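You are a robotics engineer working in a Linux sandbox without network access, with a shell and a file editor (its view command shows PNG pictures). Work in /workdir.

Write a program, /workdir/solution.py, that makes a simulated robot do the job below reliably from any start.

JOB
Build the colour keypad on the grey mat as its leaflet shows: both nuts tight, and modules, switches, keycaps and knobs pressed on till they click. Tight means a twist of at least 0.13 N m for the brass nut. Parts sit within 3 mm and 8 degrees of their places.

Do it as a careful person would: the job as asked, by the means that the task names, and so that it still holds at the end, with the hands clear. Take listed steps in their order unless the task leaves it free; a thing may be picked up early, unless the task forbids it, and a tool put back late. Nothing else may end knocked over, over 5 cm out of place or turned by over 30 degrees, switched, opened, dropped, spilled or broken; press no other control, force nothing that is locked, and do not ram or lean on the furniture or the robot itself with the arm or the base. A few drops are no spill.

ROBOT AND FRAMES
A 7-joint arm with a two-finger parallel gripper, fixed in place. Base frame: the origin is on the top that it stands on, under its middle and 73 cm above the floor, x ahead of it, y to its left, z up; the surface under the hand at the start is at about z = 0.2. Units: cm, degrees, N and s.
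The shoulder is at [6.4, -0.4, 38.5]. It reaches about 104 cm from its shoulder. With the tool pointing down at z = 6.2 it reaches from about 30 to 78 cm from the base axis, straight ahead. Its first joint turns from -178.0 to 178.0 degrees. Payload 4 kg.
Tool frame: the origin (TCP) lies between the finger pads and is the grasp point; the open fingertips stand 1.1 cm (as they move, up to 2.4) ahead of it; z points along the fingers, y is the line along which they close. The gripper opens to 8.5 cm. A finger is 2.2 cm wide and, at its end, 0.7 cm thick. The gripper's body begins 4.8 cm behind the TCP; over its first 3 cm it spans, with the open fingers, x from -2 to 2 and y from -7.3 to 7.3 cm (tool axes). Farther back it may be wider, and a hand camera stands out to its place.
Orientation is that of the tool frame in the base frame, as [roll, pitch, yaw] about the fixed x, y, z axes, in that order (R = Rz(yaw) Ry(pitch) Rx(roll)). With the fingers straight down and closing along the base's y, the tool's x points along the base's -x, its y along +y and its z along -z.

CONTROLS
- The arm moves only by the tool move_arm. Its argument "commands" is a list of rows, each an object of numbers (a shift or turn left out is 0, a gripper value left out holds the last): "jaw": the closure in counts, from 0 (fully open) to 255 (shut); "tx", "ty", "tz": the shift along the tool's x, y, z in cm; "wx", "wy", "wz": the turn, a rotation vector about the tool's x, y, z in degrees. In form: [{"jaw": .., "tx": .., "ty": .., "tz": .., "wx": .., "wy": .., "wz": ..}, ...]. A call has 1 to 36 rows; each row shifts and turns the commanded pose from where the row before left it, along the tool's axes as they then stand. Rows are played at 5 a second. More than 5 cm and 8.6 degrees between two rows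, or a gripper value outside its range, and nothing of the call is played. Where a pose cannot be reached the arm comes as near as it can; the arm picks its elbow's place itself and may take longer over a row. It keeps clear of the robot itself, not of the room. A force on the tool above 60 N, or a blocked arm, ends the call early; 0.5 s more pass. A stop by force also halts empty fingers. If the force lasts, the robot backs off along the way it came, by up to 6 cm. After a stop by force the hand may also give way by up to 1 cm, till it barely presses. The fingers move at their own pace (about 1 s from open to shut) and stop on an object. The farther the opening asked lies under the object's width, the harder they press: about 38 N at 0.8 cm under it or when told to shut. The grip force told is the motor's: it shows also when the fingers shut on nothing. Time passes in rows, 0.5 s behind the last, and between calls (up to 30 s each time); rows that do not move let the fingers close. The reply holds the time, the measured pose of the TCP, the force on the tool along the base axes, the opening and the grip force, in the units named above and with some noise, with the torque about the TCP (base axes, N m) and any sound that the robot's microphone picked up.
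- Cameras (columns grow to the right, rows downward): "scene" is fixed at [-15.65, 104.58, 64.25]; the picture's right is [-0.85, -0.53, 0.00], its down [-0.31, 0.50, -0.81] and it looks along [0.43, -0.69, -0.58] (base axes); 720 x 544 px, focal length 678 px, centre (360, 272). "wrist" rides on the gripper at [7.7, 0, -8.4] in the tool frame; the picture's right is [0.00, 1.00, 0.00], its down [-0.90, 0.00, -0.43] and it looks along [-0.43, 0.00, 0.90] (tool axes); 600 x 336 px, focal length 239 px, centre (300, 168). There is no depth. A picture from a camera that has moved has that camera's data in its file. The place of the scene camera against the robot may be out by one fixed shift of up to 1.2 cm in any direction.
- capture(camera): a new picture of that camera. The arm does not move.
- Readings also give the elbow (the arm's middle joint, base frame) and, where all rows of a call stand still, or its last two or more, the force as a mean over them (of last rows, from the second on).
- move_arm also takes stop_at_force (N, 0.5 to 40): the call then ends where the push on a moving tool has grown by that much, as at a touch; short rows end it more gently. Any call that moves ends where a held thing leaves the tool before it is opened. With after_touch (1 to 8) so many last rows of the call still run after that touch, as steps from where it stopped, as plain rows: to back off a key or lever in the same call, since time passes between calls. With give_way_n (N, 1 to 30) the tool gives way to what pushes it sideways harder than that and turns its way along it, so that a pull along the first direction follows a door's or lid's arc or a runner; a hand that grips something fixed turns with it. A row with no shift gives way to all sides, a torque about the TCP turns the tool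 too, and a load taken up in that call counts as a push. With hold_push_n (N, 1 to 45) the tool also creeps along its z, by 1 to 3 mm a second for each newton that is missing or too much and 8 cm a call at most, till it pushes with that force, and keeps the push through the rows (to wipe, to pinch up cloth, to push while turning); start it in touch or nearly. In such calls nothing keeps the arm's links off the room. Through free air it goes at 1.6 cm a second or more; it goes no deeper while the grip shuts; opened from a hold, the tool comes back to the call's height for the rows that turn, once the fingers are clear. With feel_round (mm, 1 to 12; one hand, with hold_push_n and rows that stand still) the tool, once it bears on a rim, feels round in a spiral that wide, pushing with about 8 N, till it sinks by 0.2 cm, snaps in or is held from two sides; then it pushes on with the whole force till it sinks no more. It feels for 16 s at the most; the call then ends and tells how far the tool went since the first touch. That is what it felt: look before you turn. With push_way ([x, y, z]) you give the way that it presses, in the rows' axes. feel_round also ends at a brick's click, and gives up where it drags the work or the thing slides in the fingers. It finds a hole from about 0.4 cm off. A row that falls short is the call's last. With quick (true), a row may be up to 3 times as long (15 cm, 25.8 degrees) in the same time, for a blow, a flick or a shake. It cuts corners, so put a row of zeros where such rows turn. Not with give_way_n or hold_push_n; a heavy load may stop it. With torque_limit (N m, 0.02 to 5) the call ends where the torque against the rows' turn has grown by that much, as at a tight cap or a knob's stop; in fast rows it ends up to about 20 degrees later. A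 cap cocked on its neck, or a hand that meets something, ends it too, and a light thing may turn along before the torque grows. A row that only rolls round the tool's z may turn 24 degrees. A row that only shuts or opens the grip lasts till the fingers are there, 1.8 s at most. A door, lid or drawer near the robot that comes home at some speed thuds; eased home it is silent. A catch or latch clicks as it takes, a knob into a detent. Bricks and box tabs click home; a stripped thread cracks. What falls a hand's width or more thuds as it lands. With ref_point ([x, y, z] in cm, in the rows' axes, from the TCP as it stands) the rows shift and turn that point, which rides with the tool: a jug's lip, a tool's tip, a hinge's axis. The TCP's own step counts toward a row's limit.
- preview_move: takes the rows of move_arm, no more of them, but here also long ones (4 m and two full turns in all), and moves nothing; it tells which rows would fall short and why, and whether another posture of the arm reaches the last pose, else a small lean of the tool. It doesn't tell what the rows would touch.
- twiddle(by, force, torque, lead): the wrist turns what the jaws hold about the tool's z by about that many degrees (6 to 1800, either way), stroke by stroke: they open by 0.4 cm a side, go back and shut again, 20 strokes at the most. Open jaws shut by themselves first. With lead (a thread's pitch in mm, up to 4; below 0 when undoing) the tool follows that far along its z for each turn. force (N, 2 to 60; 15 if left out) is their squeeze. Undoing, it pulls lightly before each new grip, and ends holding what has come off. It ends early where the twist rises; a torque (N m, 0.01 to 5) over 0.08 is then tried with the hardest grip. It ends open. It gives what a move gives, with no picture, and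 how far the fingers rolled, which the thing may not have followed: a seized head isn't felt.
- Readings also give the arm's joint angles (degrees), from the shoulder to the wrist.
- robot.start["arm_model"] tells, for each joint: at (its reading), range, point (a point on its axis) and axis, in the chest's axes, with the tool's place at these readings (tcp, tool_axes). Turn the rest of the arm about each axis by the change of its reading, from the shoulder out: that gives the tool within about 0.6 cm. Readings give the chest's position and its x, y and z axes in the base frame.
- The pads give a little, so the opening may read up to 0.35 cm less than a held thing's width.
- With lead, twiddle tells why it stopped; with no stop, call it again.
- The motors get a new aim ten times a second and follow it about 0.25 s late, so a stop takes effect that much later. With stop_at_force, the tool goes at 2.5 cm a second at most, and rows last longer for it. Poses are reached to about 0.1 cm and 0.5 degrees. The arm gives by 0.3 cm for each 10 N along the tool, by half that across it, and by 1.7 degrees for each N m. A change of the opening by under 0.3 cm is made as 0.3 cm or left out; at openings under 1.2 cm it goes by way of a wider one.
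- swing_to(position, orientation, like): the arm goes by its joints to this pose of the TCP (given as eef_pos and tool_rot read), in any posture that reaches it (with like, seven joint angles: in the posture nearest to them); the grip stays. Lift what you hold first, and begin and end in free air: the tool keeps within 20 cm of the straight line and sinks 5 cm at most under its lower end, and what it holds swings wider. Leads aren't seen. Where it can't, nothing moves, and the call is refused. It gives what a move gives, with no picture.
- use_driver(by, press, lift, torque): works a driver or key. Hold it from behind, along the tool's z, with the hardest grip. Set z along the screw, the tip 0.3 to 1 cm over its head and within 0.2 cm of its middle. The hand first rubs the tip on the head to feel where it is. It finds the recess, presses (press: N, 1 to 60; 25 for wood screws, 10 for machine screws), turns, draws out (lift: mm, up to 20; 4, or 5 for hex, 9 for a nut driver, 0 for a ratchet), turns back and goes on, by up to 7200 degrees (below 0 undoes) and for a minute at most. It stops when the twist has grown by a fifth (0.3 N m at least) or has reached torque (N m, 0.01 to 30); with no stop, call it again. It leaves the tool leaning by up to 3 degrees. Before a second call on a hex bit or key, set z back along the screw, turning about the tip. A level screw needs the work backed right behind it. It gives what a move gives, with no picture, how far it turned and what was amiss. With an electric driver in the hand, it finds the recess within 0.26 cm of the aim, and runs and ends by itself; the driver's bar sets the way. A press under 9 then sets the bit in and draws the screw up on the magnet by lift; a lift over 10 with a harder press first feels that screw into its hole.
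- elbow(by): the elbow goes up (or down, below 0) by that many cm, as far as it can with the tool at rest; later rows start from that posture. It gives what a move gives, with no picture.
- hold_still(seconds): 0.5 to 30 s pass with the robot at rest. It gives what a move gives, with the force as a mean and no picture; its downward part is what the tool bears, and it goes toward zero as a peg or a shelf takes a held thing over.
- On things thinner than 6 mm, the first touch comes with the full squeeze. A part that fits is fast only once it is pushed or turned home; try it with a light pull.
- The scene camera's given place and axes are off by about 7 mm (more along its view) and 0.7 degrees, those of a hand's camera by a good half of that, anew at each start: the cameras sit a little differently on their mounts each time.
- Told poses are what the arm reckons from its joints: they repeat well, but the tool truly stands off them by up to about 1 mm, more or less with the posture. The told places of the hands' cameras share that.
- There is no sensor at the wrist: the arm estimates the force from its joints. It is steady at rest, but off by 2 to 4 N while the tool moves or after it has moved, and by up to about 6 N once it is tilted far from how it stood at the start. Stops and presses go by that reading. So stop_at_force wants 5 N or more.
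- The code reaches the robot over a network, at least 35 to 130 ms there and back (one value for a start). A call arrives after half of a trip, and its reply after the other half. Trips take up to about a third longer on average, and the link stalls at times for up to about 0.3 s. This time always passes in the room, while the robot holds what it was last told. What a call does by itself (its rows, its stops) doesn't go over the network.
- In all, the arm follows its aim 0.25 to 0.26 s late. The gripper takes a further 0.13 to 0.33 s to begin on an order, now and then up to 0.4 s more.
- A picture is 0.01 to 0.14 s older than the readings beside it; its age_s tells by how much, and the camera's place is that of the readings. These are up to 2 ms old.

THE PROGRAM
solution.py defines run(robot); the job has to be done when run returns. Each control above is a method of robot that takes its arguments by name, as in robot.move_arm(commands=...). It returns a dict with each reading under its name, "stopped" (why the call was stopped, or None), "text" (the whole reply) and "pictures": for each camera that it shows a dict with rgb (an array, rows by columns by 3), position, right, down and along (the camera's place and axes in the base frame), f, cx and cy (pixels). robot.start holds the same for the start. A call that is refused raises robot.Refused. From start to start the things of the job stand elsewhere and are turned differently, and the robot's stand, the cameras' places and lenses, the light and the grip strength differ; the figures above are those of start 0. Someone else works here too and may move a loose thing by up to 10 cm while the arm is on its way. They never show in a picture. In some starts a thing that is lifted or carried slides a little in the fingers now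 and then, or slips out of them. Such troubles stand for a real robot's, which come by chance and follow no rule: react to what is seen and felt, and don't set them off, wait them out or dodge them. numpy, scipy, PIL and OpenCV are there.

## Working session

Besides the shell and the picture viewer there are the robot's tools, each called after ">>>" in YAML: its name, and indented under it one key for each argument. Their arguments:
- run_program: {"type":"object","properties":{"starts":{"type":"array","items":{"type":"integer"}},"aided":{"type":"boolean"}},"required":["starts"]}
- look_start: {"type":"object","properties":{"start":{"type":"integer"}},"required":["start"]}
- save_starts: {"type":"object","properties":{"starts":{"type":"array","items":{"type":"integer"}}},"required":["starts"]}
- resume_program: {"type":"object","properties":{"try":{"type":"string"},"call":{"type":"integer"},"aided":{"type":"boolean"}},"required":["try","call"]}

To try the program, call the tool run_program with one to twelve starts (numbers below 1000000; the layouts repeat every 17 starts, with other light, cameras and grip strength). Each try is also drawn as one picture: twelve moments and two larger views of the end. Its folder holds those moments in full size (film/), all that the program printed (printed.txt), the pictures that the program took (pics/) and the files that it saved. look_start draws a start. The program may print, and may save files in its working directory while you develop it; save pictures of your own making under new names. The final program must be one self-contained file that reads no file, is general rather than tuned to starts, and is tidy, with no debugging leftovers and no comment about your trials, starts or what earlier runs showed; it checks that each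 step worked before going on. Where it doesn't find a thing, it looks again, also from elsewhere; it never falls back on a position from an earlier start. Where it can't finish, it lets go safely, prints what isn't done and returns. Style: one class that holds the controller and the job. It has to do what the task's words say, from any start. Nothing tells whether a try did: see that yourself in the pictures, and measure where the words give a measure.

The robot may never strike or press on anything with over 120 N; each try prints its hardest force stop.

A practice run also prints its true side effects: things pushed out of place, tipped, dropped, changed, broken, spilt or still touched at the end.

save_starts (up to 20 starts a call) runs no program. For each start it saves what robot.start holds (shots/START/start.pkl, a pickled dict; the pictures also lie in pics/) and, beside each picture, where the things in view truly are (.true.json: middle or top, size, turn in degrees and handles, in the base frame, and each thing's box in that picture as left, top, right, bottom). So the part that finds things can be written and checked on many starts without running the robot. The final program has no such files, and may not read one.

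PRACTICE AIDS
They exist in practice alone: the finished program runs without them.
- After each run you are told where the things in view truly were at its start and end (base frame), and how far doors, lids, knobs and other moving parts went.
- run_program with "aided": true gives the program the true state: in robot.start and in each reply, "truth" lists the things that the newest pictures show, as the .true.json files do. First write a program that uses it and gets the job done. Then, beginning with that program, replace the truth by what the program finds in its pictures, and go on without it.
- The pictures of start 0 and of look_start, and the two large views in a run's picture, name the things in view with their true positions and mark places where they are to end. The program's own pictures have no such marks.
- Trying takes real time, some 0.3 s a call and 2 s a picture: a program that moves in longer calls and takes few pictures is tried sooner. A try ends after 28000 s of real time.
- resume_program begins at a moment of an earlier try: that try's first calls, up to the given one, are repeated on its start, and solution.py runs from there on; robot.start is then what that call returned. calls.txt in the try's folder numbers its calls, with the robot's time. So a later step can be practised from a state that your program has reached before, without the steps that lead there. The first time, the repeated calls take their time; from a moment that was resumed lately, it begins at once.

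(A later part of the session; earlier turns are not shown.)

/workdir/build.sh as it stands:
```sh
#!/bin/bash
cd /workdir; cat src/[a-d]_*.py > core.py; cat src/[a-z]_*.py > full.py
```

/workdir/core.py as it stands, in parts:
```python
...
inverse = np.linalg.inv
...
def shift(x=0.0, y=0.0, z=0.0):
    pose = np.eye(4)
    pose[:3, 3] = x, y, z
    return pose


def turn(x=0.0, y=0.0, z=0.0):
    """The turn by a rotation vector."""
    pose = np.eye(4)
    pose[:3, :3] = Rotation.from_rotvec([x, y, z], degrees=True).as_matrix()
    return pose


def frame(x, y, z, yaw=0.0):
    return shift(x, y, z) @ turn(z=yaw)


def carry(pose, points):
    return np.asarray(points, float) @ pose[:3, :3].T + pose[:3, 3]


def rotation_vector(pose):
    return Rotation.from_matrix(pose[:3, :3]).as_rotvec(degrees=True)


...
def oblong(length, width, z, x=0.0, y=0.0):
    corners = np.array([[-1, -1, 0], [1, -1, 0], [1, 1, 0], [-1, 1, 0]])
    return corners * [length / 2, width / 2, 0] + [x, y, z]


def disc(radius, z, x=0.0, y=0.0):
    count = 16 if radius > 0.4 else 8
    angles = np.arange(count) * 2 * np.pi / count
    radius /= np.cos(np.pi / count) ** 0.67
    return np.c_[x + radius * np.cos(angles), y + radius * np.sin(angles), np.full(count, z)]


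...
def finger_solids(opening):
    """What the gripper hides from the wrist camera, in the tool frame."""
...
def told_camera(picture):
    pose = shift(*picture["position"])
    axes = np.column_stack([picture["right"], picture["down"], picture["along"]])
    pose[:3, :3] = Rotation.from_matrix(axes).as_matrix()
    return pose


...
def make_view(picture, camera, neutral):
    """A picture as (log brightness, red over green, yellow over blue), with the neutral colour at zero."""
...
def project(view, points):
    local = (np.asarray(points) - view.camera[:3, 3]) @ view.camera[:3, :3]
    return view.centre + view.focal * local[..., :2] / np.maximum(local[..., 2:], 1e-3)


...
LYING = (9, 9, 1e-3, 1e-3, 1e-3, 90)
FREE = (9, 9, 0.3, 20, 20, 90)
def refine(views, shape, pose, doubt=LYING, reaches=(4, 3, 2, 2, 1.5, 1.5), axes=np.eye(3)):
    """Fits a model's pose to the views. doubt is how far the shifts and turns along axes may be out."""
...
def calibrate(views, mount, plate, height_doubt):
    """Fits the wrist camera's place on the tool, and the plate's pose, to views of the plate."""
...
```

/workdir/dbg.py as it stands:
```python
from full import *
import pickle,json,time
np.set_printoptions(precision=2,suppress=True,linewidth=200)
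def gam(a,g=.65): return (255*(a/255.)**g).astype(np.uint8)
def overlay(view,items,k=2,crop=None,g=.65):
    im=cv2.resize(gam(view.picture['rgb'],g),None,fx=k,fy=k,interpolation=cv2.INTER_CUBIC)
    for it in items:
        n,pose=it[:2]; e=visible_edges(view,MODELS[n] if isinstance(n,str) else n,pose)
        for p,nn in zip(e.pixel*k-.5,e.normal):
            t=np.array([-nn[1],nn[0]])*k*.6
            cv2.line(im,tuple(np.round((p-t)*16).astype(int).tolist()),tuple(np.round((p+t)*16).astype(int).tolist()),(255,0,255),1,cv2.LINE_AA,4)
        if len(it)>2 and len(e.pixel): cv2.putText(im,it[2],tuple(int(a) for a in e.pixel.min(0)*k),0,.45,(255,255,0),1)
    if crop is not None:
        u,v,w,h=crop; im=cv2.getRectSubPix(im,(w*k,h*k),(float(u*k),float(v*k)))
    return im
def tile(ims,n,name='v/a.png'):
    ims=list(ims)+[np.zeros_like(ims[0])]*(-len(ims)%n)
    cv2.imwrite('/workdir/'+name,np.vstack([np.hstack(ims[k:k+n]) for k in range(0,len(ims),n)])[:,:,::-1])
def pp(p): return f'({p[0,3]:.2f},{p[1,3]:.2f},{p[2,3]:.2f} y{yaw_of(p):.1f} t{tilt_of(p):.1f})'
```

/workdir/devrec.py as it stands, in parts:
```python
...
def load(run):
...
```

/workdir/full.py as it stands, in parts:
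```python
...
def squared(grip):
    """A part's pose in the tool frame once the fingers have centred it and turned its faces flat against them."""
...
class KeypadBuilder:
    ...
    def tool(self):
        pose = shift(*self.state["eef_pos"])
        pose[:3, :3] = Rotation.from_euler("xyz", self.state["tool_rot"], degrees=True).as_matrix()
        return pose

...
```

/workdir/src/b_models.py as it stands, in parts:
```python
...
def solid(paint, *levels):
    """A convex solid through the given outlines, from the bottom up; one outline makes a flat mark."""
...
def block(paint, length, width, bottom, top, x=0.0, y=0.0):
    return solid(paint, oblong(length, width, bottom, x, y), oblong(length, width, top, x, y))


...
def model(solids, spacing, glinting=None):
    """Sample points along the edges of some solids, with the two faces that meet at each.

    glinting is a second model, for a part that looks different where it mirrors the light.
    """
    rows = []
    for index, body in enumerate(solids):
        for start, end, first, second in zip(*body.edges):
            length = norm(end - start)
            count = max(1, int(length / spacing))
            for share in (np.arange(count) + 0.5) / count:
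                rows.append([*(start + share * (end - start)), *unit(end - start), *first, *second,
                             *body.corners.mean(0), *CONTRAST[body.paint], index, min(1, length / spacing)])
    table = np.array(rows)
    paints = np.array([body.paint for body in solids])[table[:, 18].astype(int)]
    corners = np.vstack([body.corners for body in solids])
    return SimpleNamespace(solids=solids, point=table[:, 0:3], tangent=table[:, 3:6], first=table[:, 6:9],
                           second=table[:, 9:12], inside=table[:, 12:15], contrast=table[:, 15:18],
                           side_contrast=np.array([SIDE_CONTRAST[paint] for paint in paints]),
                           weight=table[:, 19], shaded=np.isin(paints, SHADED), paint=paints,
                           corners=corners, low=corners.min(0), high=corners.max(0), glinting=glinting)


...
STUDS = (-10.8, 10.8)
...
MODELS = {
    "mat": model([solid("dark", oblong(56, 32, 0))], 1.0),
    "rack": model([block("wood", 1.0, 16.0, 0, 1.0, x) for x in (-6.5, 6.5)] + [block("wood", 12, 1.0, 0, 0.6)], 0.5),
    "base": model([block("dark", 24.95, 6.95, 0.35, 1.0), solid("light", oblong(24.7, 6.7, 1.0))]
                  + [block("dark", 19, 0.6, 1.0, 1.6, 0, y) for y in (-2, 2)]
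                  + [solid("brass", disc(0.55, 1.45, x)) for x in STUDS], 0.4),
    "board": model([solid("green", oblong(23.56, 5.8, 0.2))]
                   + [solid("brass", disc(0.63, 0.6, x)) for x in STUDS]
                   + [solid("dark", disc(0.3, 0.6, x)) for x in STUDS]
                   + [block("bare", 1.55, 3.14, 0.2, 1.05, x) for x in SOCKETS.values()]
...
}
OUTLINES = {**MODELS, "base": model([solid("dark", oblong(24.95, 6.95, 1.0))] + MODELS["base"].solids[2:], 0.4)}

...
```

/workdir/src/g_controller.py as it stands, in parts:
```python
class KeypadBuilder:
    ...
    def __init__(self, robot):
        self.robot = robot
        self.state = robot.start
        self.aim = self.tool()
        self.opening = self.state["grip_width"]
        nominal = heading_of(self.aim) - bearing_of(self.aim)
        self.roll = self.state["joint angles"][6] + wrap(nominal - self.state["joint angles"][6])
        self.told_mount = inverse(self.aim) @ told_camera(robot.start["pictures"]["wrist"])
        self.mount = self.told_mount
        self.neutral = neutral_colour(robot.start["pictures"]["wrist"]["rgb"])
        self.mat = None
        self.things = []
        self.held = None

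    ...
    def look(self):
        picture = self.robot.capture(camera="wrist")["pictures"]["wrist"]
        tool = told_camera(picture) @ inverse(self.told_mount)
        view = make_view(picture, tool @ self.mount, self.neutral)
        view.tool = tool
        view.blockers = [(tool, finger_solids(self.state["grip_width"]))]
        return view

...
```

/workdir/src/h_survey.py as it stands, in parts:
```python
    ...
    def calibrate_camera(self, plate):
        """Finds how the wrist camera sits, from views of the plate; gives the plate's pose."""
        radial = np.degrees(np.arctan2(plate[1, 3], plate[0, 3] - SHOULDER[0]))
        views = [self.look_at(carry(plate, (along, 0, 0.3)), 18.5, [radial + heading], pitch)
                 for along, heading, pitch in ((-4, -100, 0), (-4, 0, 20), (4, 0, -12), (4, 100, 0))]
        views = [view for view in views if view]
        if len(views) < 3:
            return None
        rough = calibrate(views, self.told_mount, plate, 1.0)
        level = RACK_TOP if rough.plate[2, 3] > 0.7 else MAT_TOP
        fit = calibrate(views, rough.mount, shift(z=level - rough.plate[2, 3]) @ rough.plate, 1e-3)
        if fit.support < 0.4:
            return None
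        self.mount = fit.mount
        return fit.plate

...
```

View /workdir/v/a.png

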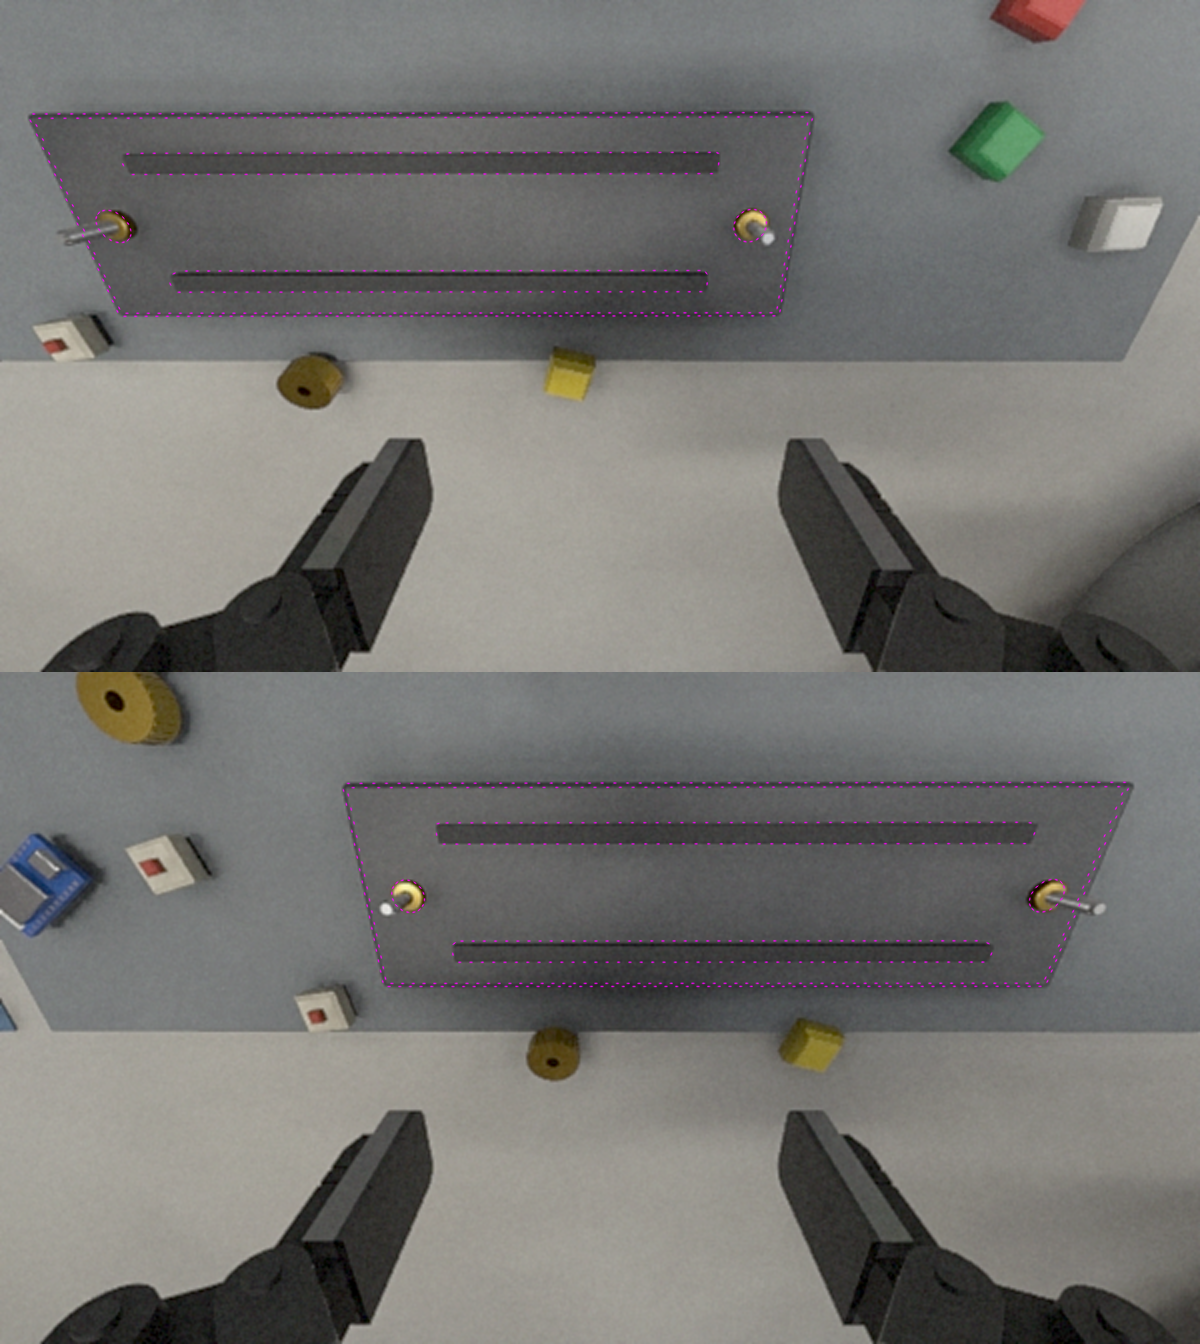

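```bash
cd /workdir; cat > t_board.py <<'E'
from data import *
L=load('runs/009_start4'); S=pickle.load(open('runs/009_start4/state.pkl','rb'))
K,things,mat,mount,told,neutral=S
def view(i,w=8.5):
    p=L[i][2]['pictures']['wrist']; t=told_camera(p)@inverse(told)
    v=make_view(p,t@mount,neutral); v.tool=t; v.blockers=[(t,finger_solids(w))]; return v
v=view(34,7.2); f=refine([v],MODELS['board'],frame(53.72,7.51,1.2,-135.8)); print(f.support,pp(f.pose))
g=squared(inverse(view(40).tool)@f.pose)
t=L[37][2]; tool=shift(*t['eef_pos']); tool[:3,:3]=Rotation.from_euler('xyz',t['tool_rot'],degrees=True).as_matrix()
g=squared(inverse(tool)@f.pose); w=view(40,5.81)
tile([overlay(v,[('board',f.pose)],3),overlay(w,[('board',w.tool@g)],3)],1)
E
python3 t_board.py
```

```text
0.47784710056436 (53.75,7.51,1.20 y-136.0 t0.0)
```

View /workdir/v/a.png

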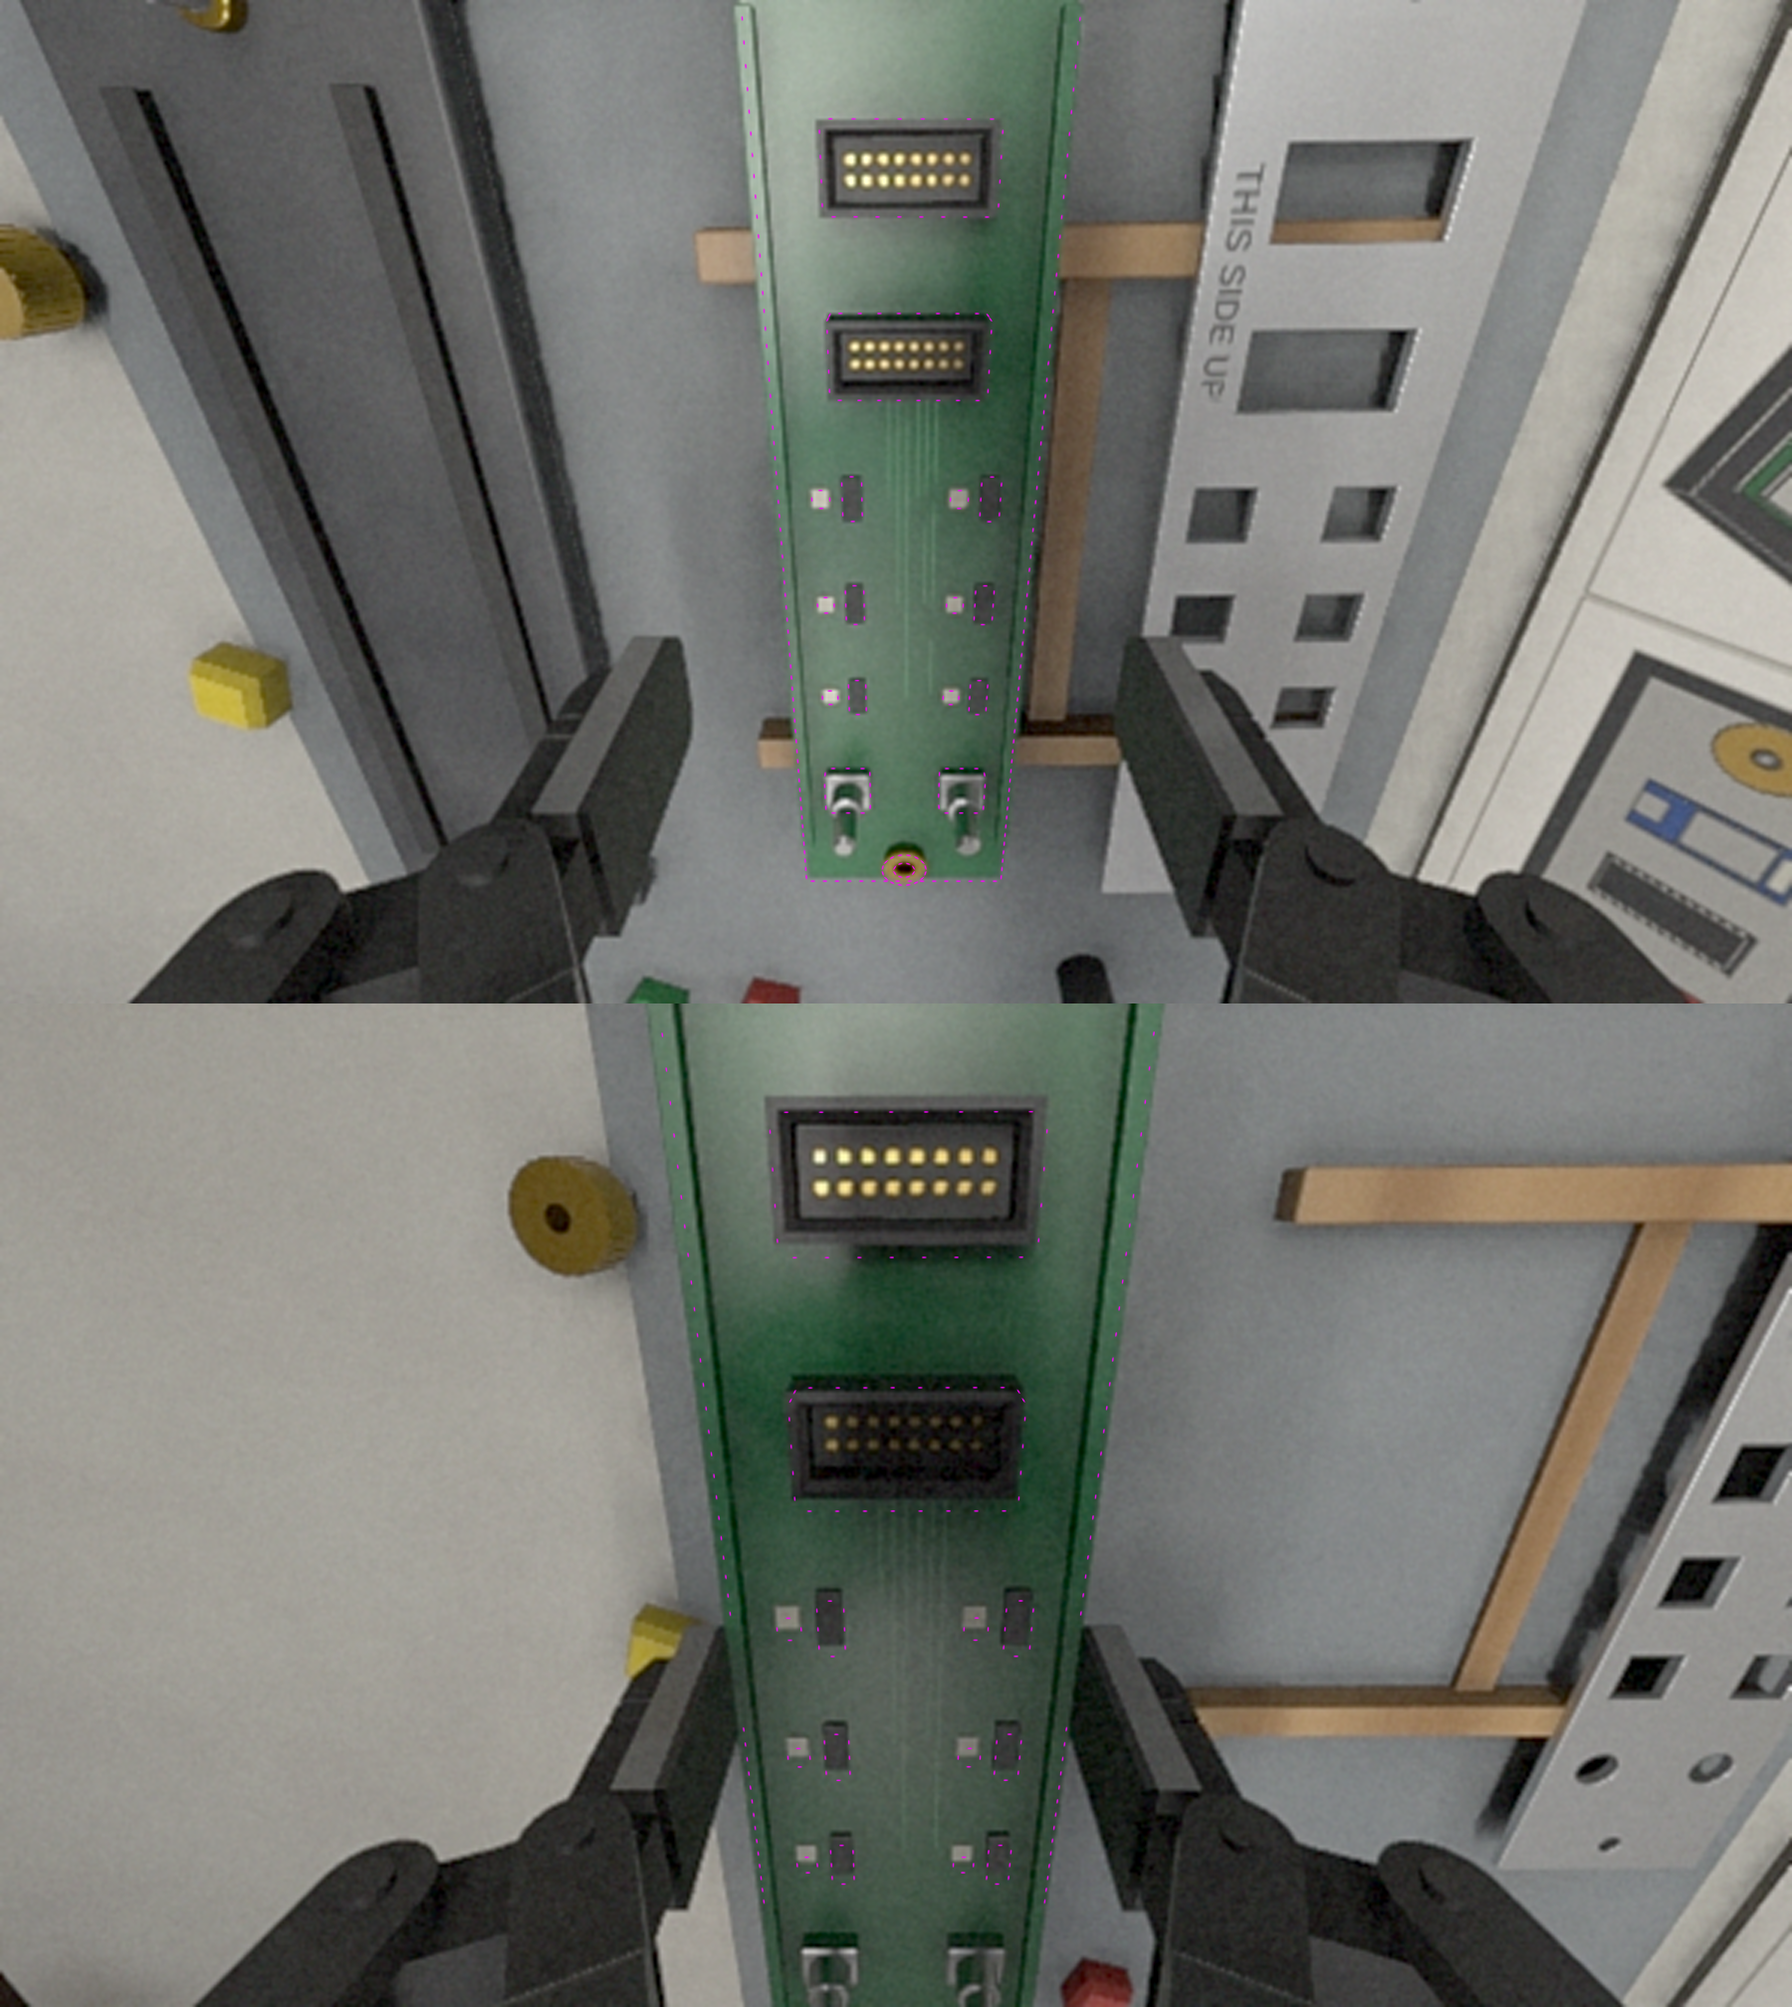

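```bash
cd /workdir; sed -n 35,86p runs/009_start4/log.txt | cut -c1-200
```

```text
#33 move14  [53.63, 7.51, 7.95] [179.8, 0.1, 44.2] F [1.2, -0.1, -1.2] Tz -0.04 w 7.24 0.0   j [-4, 52, -20, 99, 28, 34, 11] t69.2 r49
#34 capture 
#35 move1  [53.63, 7.47, 5.46] [179.9, 0.1, 44.2] F [0.9, 1.1, -0.4] Tz -0.01 w 7.24 0.1   j [-3, 54, -18, 99, 29, 32, 10] t70.3 r51
#36 move6 {'stop_at_force': 9.0} [53.6, 7.47, 3.27] [179.8, 0.1, 44.2] F [-0.1, 1.6, 0.2] Tz -0.05 w 7.24 0.1   j [-2, 57, -17, 99, 30, 29, 10] t72.2 r51
#37 move1  [53.61, 7.46, 3.31] [179.8, 0.0, 44.2] F [-0.2, 1.3, 1.2] Tz -0.03 w 5.81 29.7   j [-2, 57, -17, 99, 30, 29, 10] t73.4 r52
#38 move4  [53.61, 7.48, 8.04] [179.8, 0.1, 44.2] F [2.0, -0.1, 0.0] Tz -0.06 w 5.81 29.7   j [-4, 52, -21, 99, 30, 35, 10] t74.8 r53
picked board (np.float64(0.0), 0, np.float64(0.8285047765189923))
#39 move7  [44.61, 15.0, 8.02] [179.8, 0.0, 44.6] F [2.6, 1.7, -0.4] Tz -0.11 w 5.81 29.9   j [10, 47, -16, 113, 30, 24, -4] t76.8 r54
#40 capture 
inhand board 0.5 0.32 d [ 0.04 -0.03 -0.13] [-0.56  1.54 -0.08]
#41 move3  [44.66, 14.93, 5.96] [-179.7, 1.3, 44.7] F [-1.2, 1.2, 0.5] Tz -0.05 w 5.81 30.0   j [11, 50, -15, 111, 30, 24, -4] t78.2 r55
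err [-0.12 -0.01  2.18 -0.01 -0.36 -0.08]
#42 capture 
#43 move16 {'stop_at_force': 6} [44.72, 14.96, 5.64] [-179.6, 0.9, 44.7] F [0.2, 1.2, 0.6] Tz -0.07 w 5.81 30.1 stopped in row 6: the force on the tool changed by as much as was asked; the commanded p
ok False err [-0.06  0.02  1.86  0.34 -0.57 -0.08]
#44 capture 
#45 move1  [44.64, 14.93, 5.58] [-179.4, 1.6, 44.7] F [1.5, 2.6, -0.8] Tz -0.04 w 7.21 0.0   j [10, 50, -15, 111, 30, 24, -4] t81.5 r60
#46 move3  [44.69, 15.02, 9.63] [-179.4, 1.6, 44.7] F [1.6, 1.7, 0.4] Tz -0.02 w 7.21 0.0   j [8, 46, -19, 111, 28, 30, -2] t82.8 r61
#47 capture 
placed 0.20739142555313952 (-0.02,-0.02,2.12 y0.1 t4.6)
#48 move8  [59.46, 1.02, 7.77] [-179.9, 0.6, 44.9] F [1.0, -0.5, 0.6] Tz -0.03 w 7.21 0.0   j [-11, 57, -22, 87, 28, 43, 22] t85.2 r62
#49 capture 
#50 move1  [59.48, 1.03, 5.05] [-179.9, 0.7, 44.9] F [1.6, 0.2, 1.3] Tz -0.06 w 7.21 0.1   j [-11, 60, -21, 86, 29, 40, 22] t86.6 r63
#51 move6 {'stop_at_force': 9.0} [59.4, 0.93, 2.85] [-180.0, 0.6, 44.9] F [2.3, 0.1, 2.6] Tz 0.01 w 7.21 0.1   j [-10, 62, -20, 86, 30, 38, 21] t88.4 r64
#52 move1  [59.4, 0.93, 2.85] [-179.9, 0.7, 44.9] F [2.0, 0.2, 2.2] Tz -0.04 w 5.81 29.7   j [-10, 62, -20, 86, 30, 38, 21] t89.8 r65
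#53 move4  [59.36, 0.96, 7.85] [-180.0, 0.6, 44.9] F [1.4, 0.3, 0.5] Tz -0.04 w 5.81 28.7   j [-11, 56, -22, 87, 28, 43, 22] t91.2 r66
picked plate (np.float64(0.0), 0, np.float64(0.5286062116230164))
#54 move10  [44.68, 15.04, 8.05] [-180.0, 1.2, 44.8] F [2.2, -0.4, -0.9] Tz -0.01 w 5.81 30.4   j [10, 47, -17, 111, 29, 27, -3] t93.8 r69
#55 capture 
inhand plate 0.86 0.83 d [ 0.17 -0.03  0.06] [-0.26  0.26 -0.01]
#56 move3  [44.58, 14.86, 6.27] [-179.6, 1.6, 44.8] F [1.1, 1.7, 3.1] Tz -0.04 w 5.81 29.4   j [10, 50, -16, 111, 30, 25, -4] t95.2 r70
err [-0.08  0.01  2.16 -0.35  0.55 -0.05]
#57 capture 
#58 move14 {'stop_at_force': 6} [44.55, 14.85, 6.27] [-179.6, 1.6, 44.8] F [0.6, 1.8, 1.1] Tz -0.04 w 5.81 29.5 stopped in row 3: the force on the tool changed by as much as was asked; the commanded p
ok False err [-0.11 -0.    2.16 -0.35  0.55 -0.05]
#59 capture 
#60 move1  [44.55, 14.85, 6.26] [-179.6, 1.6, 44.8] F [1.0, 1.8, 0.5] Tz -0.08 w 7.24 0.0   j [10, 50, -16, 111, 30, 25, -4] t97.9 r74
#61 move3  [44.55, 14.85, 10.27] [-179.6, 1.5, 44.8] F [0.6, 0.5, 0.0] Tz -0.14 w 7.24 0.0   j [8, 45, -19, 111, 27, 30, -1] t99.1 r75
#62 capture 
placed 0.2764423730038674 (-0.07,0.05,2.49 y-0.1 t5.2)
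#63 move8  [62.19, 24.19, 8.64] [179.9, 0.0, 29.0] F [-0.4, 1.9, 3.1] Tz -0.04 w 3.43 0.0   j [15, 62, -17, 68, 19, 53, -6] t101.5 r76
#64 capture 
#65 move1  [62.14, 24.4, 5.18] [180.0, 0.0, 29.0] F [0.8, 0.0, 0.7] Tz -0.12 w 3.43 0.1   j [16, 65, -16, 67, 19, 50, -6] t103.1 r78
#66 move6 {'stop_at_force': 9.0} [62.2, 24.47, 3.01] [179.9, 0.0, 29.0] F [1.4, 0.2, 0.8] Tz -0.06 w 3.43 0.0   j [16, 67, -15, 67, 19, 48, -6] t104.9 r78
#67 move1  [62.19, 24.46, 3.0] [-180.0, 0.0, 28.7] F [1.2, 1.2, 0.7] Tz -0.09 w 2.03 29.7   j [16, 67, -15, 67, 19, 48, -7] t106.3 r79
#68 move4  [62.18, 24.4, 8.63] [-180.0, 0.0, 28.6] F [1.3, 0.9, -1.2] Tz -0.11 w 2.03 29.8   j [16, 62, -16, 68, 18, 53, -6] t107.7 r80
picked nut (0, np.float64(1.305698853649622))
#69 move14  [52.62, 22.57, 8.0] [-179.9, -0.2, -45.2] F [-1.3, 1.4, 2.6] Tz -0.05 w 2.03 30.1   j [27, 52, 2, 92, -2, 36, -69] t111.1 r82
#70 capture 
inhand nut 0.38 0.19 d [ 0.02 -0.   -0.01] [-0.01  0.66 -0.  ]
keypad 0.1567800823497932 (0.09,-0.05,2.20 y-0.8 t0.0)
#71 move3  [52.64, 22.62, 6.59] [-179.9, -0.2, -45.1] F [0.4, 0.9, 0.7] Tz 0.05 w 2.03 29.7   j [27, 54, 2, 92, -2, 35, -69] t112.5 r84
```

```bash
cd /workdir; cat > t_board2.py <<'E'
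from data import *
L=load('runs/009_start4'); S=pickle.load(open('runs/009_start4/state.pkl','rb'))
K,things,mat,mount,told,neutral=S
def view(i,w=8.5):
    p=L[i][2]['pictures']['wrist']; t=told_camera(p)@inverse(told)
    v=make_view(p,t@mount,neutral); v.tool=t; v.blockers=[(t,finger_solids(w))]; return v
def tl(i):
    t=L[i][2]; tool=shift(*t['eef_pos']); tool[:3,:3]=Rotation.from_euler('xyz',t['tool_rot'],degrees=True).as_matrix(); return tool
def d(g): return np.r_[g[:3,3],rotation_vector(g@turn(x=180) if g[0,0]>0 else g@turn(y=180))]
print('mount',mount[:3,3],told[:3,3],rotation_vector(mount@inverse(told)))
for kind,h,gi,ih,p0 in (('board',34,37,[40,42,44],frame(53.72,7.51,1.2,-135.8)),('plate',49,52,[55,57,59],frame(59.5,1.04,1.2,-135.1))):
    v=view(h,7.2); print('tool from picture vs reading',d(inverse(tl(h-1))@v.tool@turn(x=180)))
    for doubt in (LYING,FREE):
        f=refine([v],MODELS[kind],p0,doubt,reaches=(4,3,2,2,2,2,1.5,1.5,1.5)); print(kind,'hover',round(f.support,2),pp(f.pose),d(inverse(tl(gi))@f.pose))
    g=inverse(tl(gi))@refine([v],MODELS[kind],p0).pose
    for i in ih:
        w=view(i,5.81)
        f=max((refine([w],MODELS[kind],w.tool@shift(dx)@g,FREE,reaches=(4,3,2,2,2,2,1.5,1.5,1.5)) for dx in (-.2,0,.2,.4)),key=lambda f:f.support)
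        print('  inhand',i,round(f.support,2),d(inverse(w.tool)@f.pose))
E
python3 t_board2.py
```

```text
mount [ 7.74 -0.13 -8.06] [ 7.78 -0.02 -8.42] [0.1  0.75 0.14]
tool from picture vs reading [-0.22 -0.01 -0.01  0.11 -0.02  0.01]
board hover 0.48 (53.75,7.51,1.20 y-136.0 t0.0) [ 0.13  0.05  2.11  0.2  -0.    0.22]
board hover 0.56 (53.81,7.62,1.48 y-135.7 t1.6) [ 0.25  0.02  1.83  0.15  1.64 -0.11]
  inhand 40 0.54 [ 0.13  0.02  2.25 -6.36 -0.03  0.22]
  inhand 42 0.54 [ 0.26  0.01  2.18 -5.   -0.71  0.37]
  inhand 44 0.55 [ 0.27  0.02  2.18 -5.43  0.35  0.37]
tool from picture vs reading [-0.24 -0.01 -0.03 -0.   -0.11 -0.03]
plate hover 0.85 (59.49,0.99,1.20 y-135.1 t0.0) [ 0.13  0.02  1.65 -0.1   0.7  -0.02]
plate hover 0.88 (59.48,0.99,1.17 y-135.1 t0.3) [ 0.12  0.02  1.68  0.17  0.88 -0.01]
  inhand 55 0.86 [ 0.3  -0.03  1.71 -0.31  0.96 -0.02]
  inhand 57 0.87 [ 0.31 -0.02  1.7  -0.3   1.34 -0.01]
  inhand 59 0.87 [ 0.31 -0.02  1.7  -0.24  1.33 -0.02]
```

```bash
cd /workdir; cat > t_m.py <<'E'
from data import *
for run in sys.argv[1:]:
  L=load('runs/'+run)
  def tl(i):
    t=L[i][2]; tool=shift(*t['eef_pos']); tool[:3,:3]=Rotation.from_euler('xyz',t['tool_rot'],degrees=True).as_matrix(); return tool
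  m0=inverse(tl(0))@told_camera(L[0][2]['pictures']['wrist']); print(run,m0[:3,3])
  for i in range(1,len(L)):
    if L[i][0]=='capture' and 'wrist' in L[i][2]['pictures'] and 'eef_pos' in L[i-1][2]:
        m=inverse(tl(i-1))@told_camera(L[i][2]['pictures']['wrist']); print(i,m[:3,3],rotation_vector(m@inverse(m0)),L[i-1][2]['grip_width'],L[i-1][2]['tool_rot'])
E
sed -i '1a import sys' t_m.py; python3 t_m.py 009_start4
```

```text
009_start4 [ 7.78 -0.02 -8.42]
2 [ 7.65  0.11 -8.45] [ 0.03 -0.04 -0.  ] 8.5 [179.8, -12.0, -44.0]
4 [ 7.65  0.11 -8.43] [ 0.04 -0.07  0.05] 8.5 [179.9, -11.9, -44.8]
6 [ 7.63  0.09 -8.45] [-0.03 -0.07  0.  ] 8.5 [180.0, -11.9, -44.9]
8 [ 7.65  0.1  -8.38] [-0.01 -0.11 -0.04] 8.5 [166.0, -4.2, -43.1]
10 [ 7.62  0.14 -8.42] [ 0.06 -0.06 -0.03] 8.5 [173.3, -2.1, -44.3]
12 [ 7.63  0.16 -8.45] [ 0.05 -0.07  0.03] 8.5 [180.0, -11.9, -45.0]
14 [ 7.63  0.14 -8.44] [ 0.04 -0.09  0.02] 8.5 [180.0, -11.9, -45.0]
16 [ 7.61  0.12 -8.43] [ 0.05 -0.1   0.02] 8.5 [180.0, -11.9, -45.0]
18 [ 7.61  0.12 -8.42] [-0.04 -0.08  0.02] 8.5 [-179.9, -11.9, -45.0]
20 [ 7.64  0.08 -8.42] [-0.01 -0.11  0.04] 8.5 [-179.9, -11.9, -45.0]
22 [ 7.74  0.09 -8.43] [-0.03 -0.04 -0.  ] 8.5 [-179.9, 0.1, -98.9]
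24 [ 7.57  0.03 -8.49] [ 0.06 -0.04  0.01] 8.5 [180.0, -20.1, 1.2]
26 [ 7.59  0.02 -8.39] [ 0.04 -0.05  0.  ] 8.5 [-180.0, 12.0, 1.2]
28 [ 7.66 -0.11 -8.44] [ 0.07 -0.01  0.02] 8.5 [179.8, 0.0, 101.2]
30 [ 7.64  0.1  -8.43] [ 0.05 -0.05  0.03] 8.5 [180.0, 0.0, -45.1]
32 [ 7.65  0.09 -8.44] [ 0.07 -0.05 -0.  ] 8.5 [180.0, 0.0, -45.1]
34 [ 7.57 -0.02 -8.42] [ 0.11 -0.02  0.01] 7.24 [179.8, 0.1, 44.2]
40 [ 7.58 -0.01 -8.41] [ 0.1  -0.08 -0.03] 5.81 [179.8, 0.0, 44.6]
42 [ 7.6  -0.03 -8.4 ] [ 0.13 -0.09  0.01] 5.81 [-179.7, 1.3, 44.7]
44 [ 7.56 -0.04 -8.4 ] [ 0.09 -0.1   0.01] 5.81 [-179.6, 0.9, 44.7]
47 [ 7.57 -0.06 -8.42] [ 0.02 -0.05  0.01] 7.21 [-179.4, 1.6, 44.7]
49 [ 7.56 -0.04 -8.44] [-0.   -0.11 -0.03] 7.21 [-179.9, 0.6, 44.9]
55 [ 7.59 -0.04 -8.41] [ 0.06 -0.11  0.03] 5.81 [-180.0, 1.2, 44.8]
57 [ 7.57 -0.06 -8.4 ] [ 0.05 -0.03 -0.02] 5.81 [-179.6, 1.6, 44.8]
59 [ 7.56 -0.06 -8.4 ] [ 0.11 -0.02  0.02] 5.81 [-179.6, 1.6, 44.8]
62 [ 7.6  -0.06 -8.42] [ 0.09 -0.11  0.03] 7.24 [-179.6, 1.5, 44.8]
64 [ 7.57 -0.03 -8.39] [ 0.11 -0.05 -0.01] 3.43 [179.9, 0.0, 29.0]
70 [ 7.64  0.1  -8.44] [ 0.01 -0.14 -0.05] 2.03 [-179.9, -0.2, -45.2]
73 [ 7.66  0.08 -8.4 ] [ 0.   -0.12  0.03] 2.03 [-179.9, -0.2, -45.1]
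75 [ 7.59  0.04 -8.41] [ 0.07 -0.09  0.06] 0.0 [179.9, 0.1, 4.9]
77 [ 7.59  0.04 -8.41] [ 0.07 -0.09  0.06] 0.0 [179.9, 0.1, 4.9]
79 [ 7.59  0.04 -8.41] [ 0.07 -0.09  0.06] 0.0 [179.9, 0.1, 4.9]
```

```bash
cd /workdir
python3 - <<'E'
s=open('src/g_controller.py').read()
s=s.replace('''        self.told_mount = inverse(self.aim) @ told_camera(robot.start["pictures"]["wrist"])
        self.mount = self.told_mount
''','''        self.mount = inverse(self.aim) @ told_camera(robot.start["pictures"]["wrist"])
''')
s=s.replace('''        picture = self.robot.capture(camera="wrist")["pictures"]["wrist"]
        tool = told_camera(picture) @ inverse(self.told_mount)
''','''        picture, tool = self.robot.capture(camera="wrist")["pictures"]["wrist"], self.tool()
''')
open('src/g_controller.py','w').write(s)
s=open('src/h_survey.py').read()
s=s.replace('calibrate(views, self.told_mount, plate, 1.0)','calibrate(views, self.mount, plate, 1.0)')
open('src/h_survey.py','w').write(s)
s=open('src/b_models.py').read()
s=s.replace('''    glinting is a second model, for a part that looks different where it mirrors the light.
    """
    rows = []
    for index, body in enumerate(solids):
        for start, end, first, second in zip(*body.edges):''','''    A solid without paint only hides others. glinting is a second model, for a part that looks different where it
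    mirrors the light.
    """
    rows = []
    for index, body in enumerate(solids):
        for start, end, first, second in zip(*body.edges) if body.paint else []:''')
s=s.replace('''    paints = np.array([body.paint for body in solids])''','''    paints = np.array([body.paint or "" for body in solids])''')
s=s.replace('''                  + [solid("brass", disc(0.55, 1.45, x)) for x in STUDS], 0.4),''','''                  + [solid("brass", disc(0.5, 1.6, x)) for x in STUDS]
                  + [solid("light", disc(0.2, 3.3, x)) for x in STUDS], 0.4),''')
s=s.replace('''    "board": model([solid("green", oblong(23.56, 5.8, 0.2))]
''','''    "board": model([solid("green", oblong(23.56, 5.8, 0.2))]
                   + [block(None, 20, 0.35, 0, 0.6, 0, y) for y in (-2.8, 2.8)]
''')
s=s.replace('''OUTLINES = {**MODELS, "base": model([solid("dark", oblong(24.95, 6.95, 1.0))] + MODELS["base"].solids[2:], 0.4)}''','''OUTLINES = {**MODELS, "base": model([solid("dark", oblong(24.95, 6.95, 1.0))] + MODELS["base"].solids[2:6], 0.4)}''')
open('src/b_models.py','w').write(s)
E
./build.sh
cat > t_board2.py <<'E'
from data import *
L=load('runs/009_start4'); S=pickle.load(open('runs/009_start4/state.pkl','rb'))
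K,things,mat,mount,told,neutral=S
def tl(i):
    t=L[i][2]; tool=shift(*t['eef_pos']); tool[:3,:3]=Rotation.from_euler('xyz',t['tool_rot'],degrees=True).as_matrix(); return tool
def view(i):
    p=L[i][2]['pictures']['wrist']; t=tl(i-1)
    v=make_view(p,t@mount,neutral); v.tool=t; v.blockers=[(t,finger_solids(L[i-1][2]['grip_width']))]; return v
c=calibrate([view(i) for i in (22,24,26,28)],mount,frame(59.6,1.06,1.2,-135.1),1e-3); mount=c.mount; print(c.support,pp(c.plate),mount[:3,3])
def d(g): return np.r_[g[:3,3],rotation_vector(g@turn(x=180) if g[0,0]>0 else g@turn(y=180))]
ims=[]
if __name__=='__main__':
  for kind,h,gi,ih,p0 in (('board',34,37,[40,42,44],frame(53.82,7.55,1.2,-135.8)),('plate',49,52,[55,57,59],frame(59.6,1.06,1.2,-135.1))):
    v=view(h)
    for doubt in (LYING,FREE):
        f=refine([v],MODELS[kind],p0,doubt,reaches=(4,3,2,2,2,2,1.5,1.5,1.5)); print(kind,'hover',round(f.support,2),pp(f.pose),d(inverse(tl(gi))@f.pose))
    g=inverse(tl(gi))@refine([v],MODELS[kind],p0).pose
    for i in ih:
        w=view(i)
        f=max((refine([w],MODELS[kind],w.tool@shift(dx)@g,FREE,reaches=(4,3,2,2,2,2,1.5,1.5,1.5)) for dx in (-.2,0,.2,.4)),key=lambda f:f.support)
        print('  inhand',i,round(f.support,2),d(inverse(w.tool)@f.pose))
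        if i==40: ims.append(overlay(w,[(kind,w.tool@squared(g))],5,(300,168,150,336)))
  V=[view(30),view(32)]
  for dx in (-.3,0,.3): f=refine(V,MODELS['base'],frame(45.27,15.44,.2,-135)@shift(dx)); print(f.support,pp(f.pose))
  ims.append(np.vstack([overlay(v,[('base',f.pose)],5,(*project(v,carry(f.pose,(x,0,2))),75,84)) for v in V for x in STUDS]))
  cv2.imwrite('v/a.png',np.hstack(ims)[:,:,::-1])
E
python3 t_board2.py
```

```text
0.7950301827998519 (59.62,1.08,1.20 y-135.3 t0.0) [ 7.65 -0.13 -8.08]
board hover 0.59 (53.83,7.59,1.20 y-136.0 t0.0) [ 0.25  0.06  2.11  0.2  -0.    0.22]
board hover 0.64 (53.82,7.57,1.14 y-136.0 t0.4) [0.23 0.06 2.17 0.27 0.4  0.2 ]
  inhand 40 0.69 [ 0.18 -0.04  2.2  -0.2   0.17  0.1 ]
  inhand 42 0.69 [ 0.17 -0.03  2.21  0.02  0.14  0.16]
  inhand 44 0.71 [ 0.17 -0.04  2.21 -0.14  1.16  0.15]
plate hover 0.83 (59.60,1.11,1.20 y-135.3 t0.0) [ 0.29  0.01  1.65 -0.1   0.7   0.16]
plate hover 0.88 (59.59,1.10,1.15 y-135.3 t0.4) [0.27 0.02 1.69 0.15 0.97 0.17]
  inhand 55 0.86 [ 0.21 -0.04  1.68 -0.38  0.78  0.14]
  inhand 57 0.87 [ 0.21 -0.04  1.67 -0.39  1.23  0.14]
  inhand 59 0.87 [ 0.21 -0.04  1.66 -0.36  1.17  0.14]
0.6773177761570601 (45.29,15.46,0.20 y-135.3 t0.0)
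0.6769394820813223 (45.27,15.44,0.20 y-135.3 t0.0)
0.6708886423400432 (45.25,15.42,0.20 y-135.3 t0.0)
```

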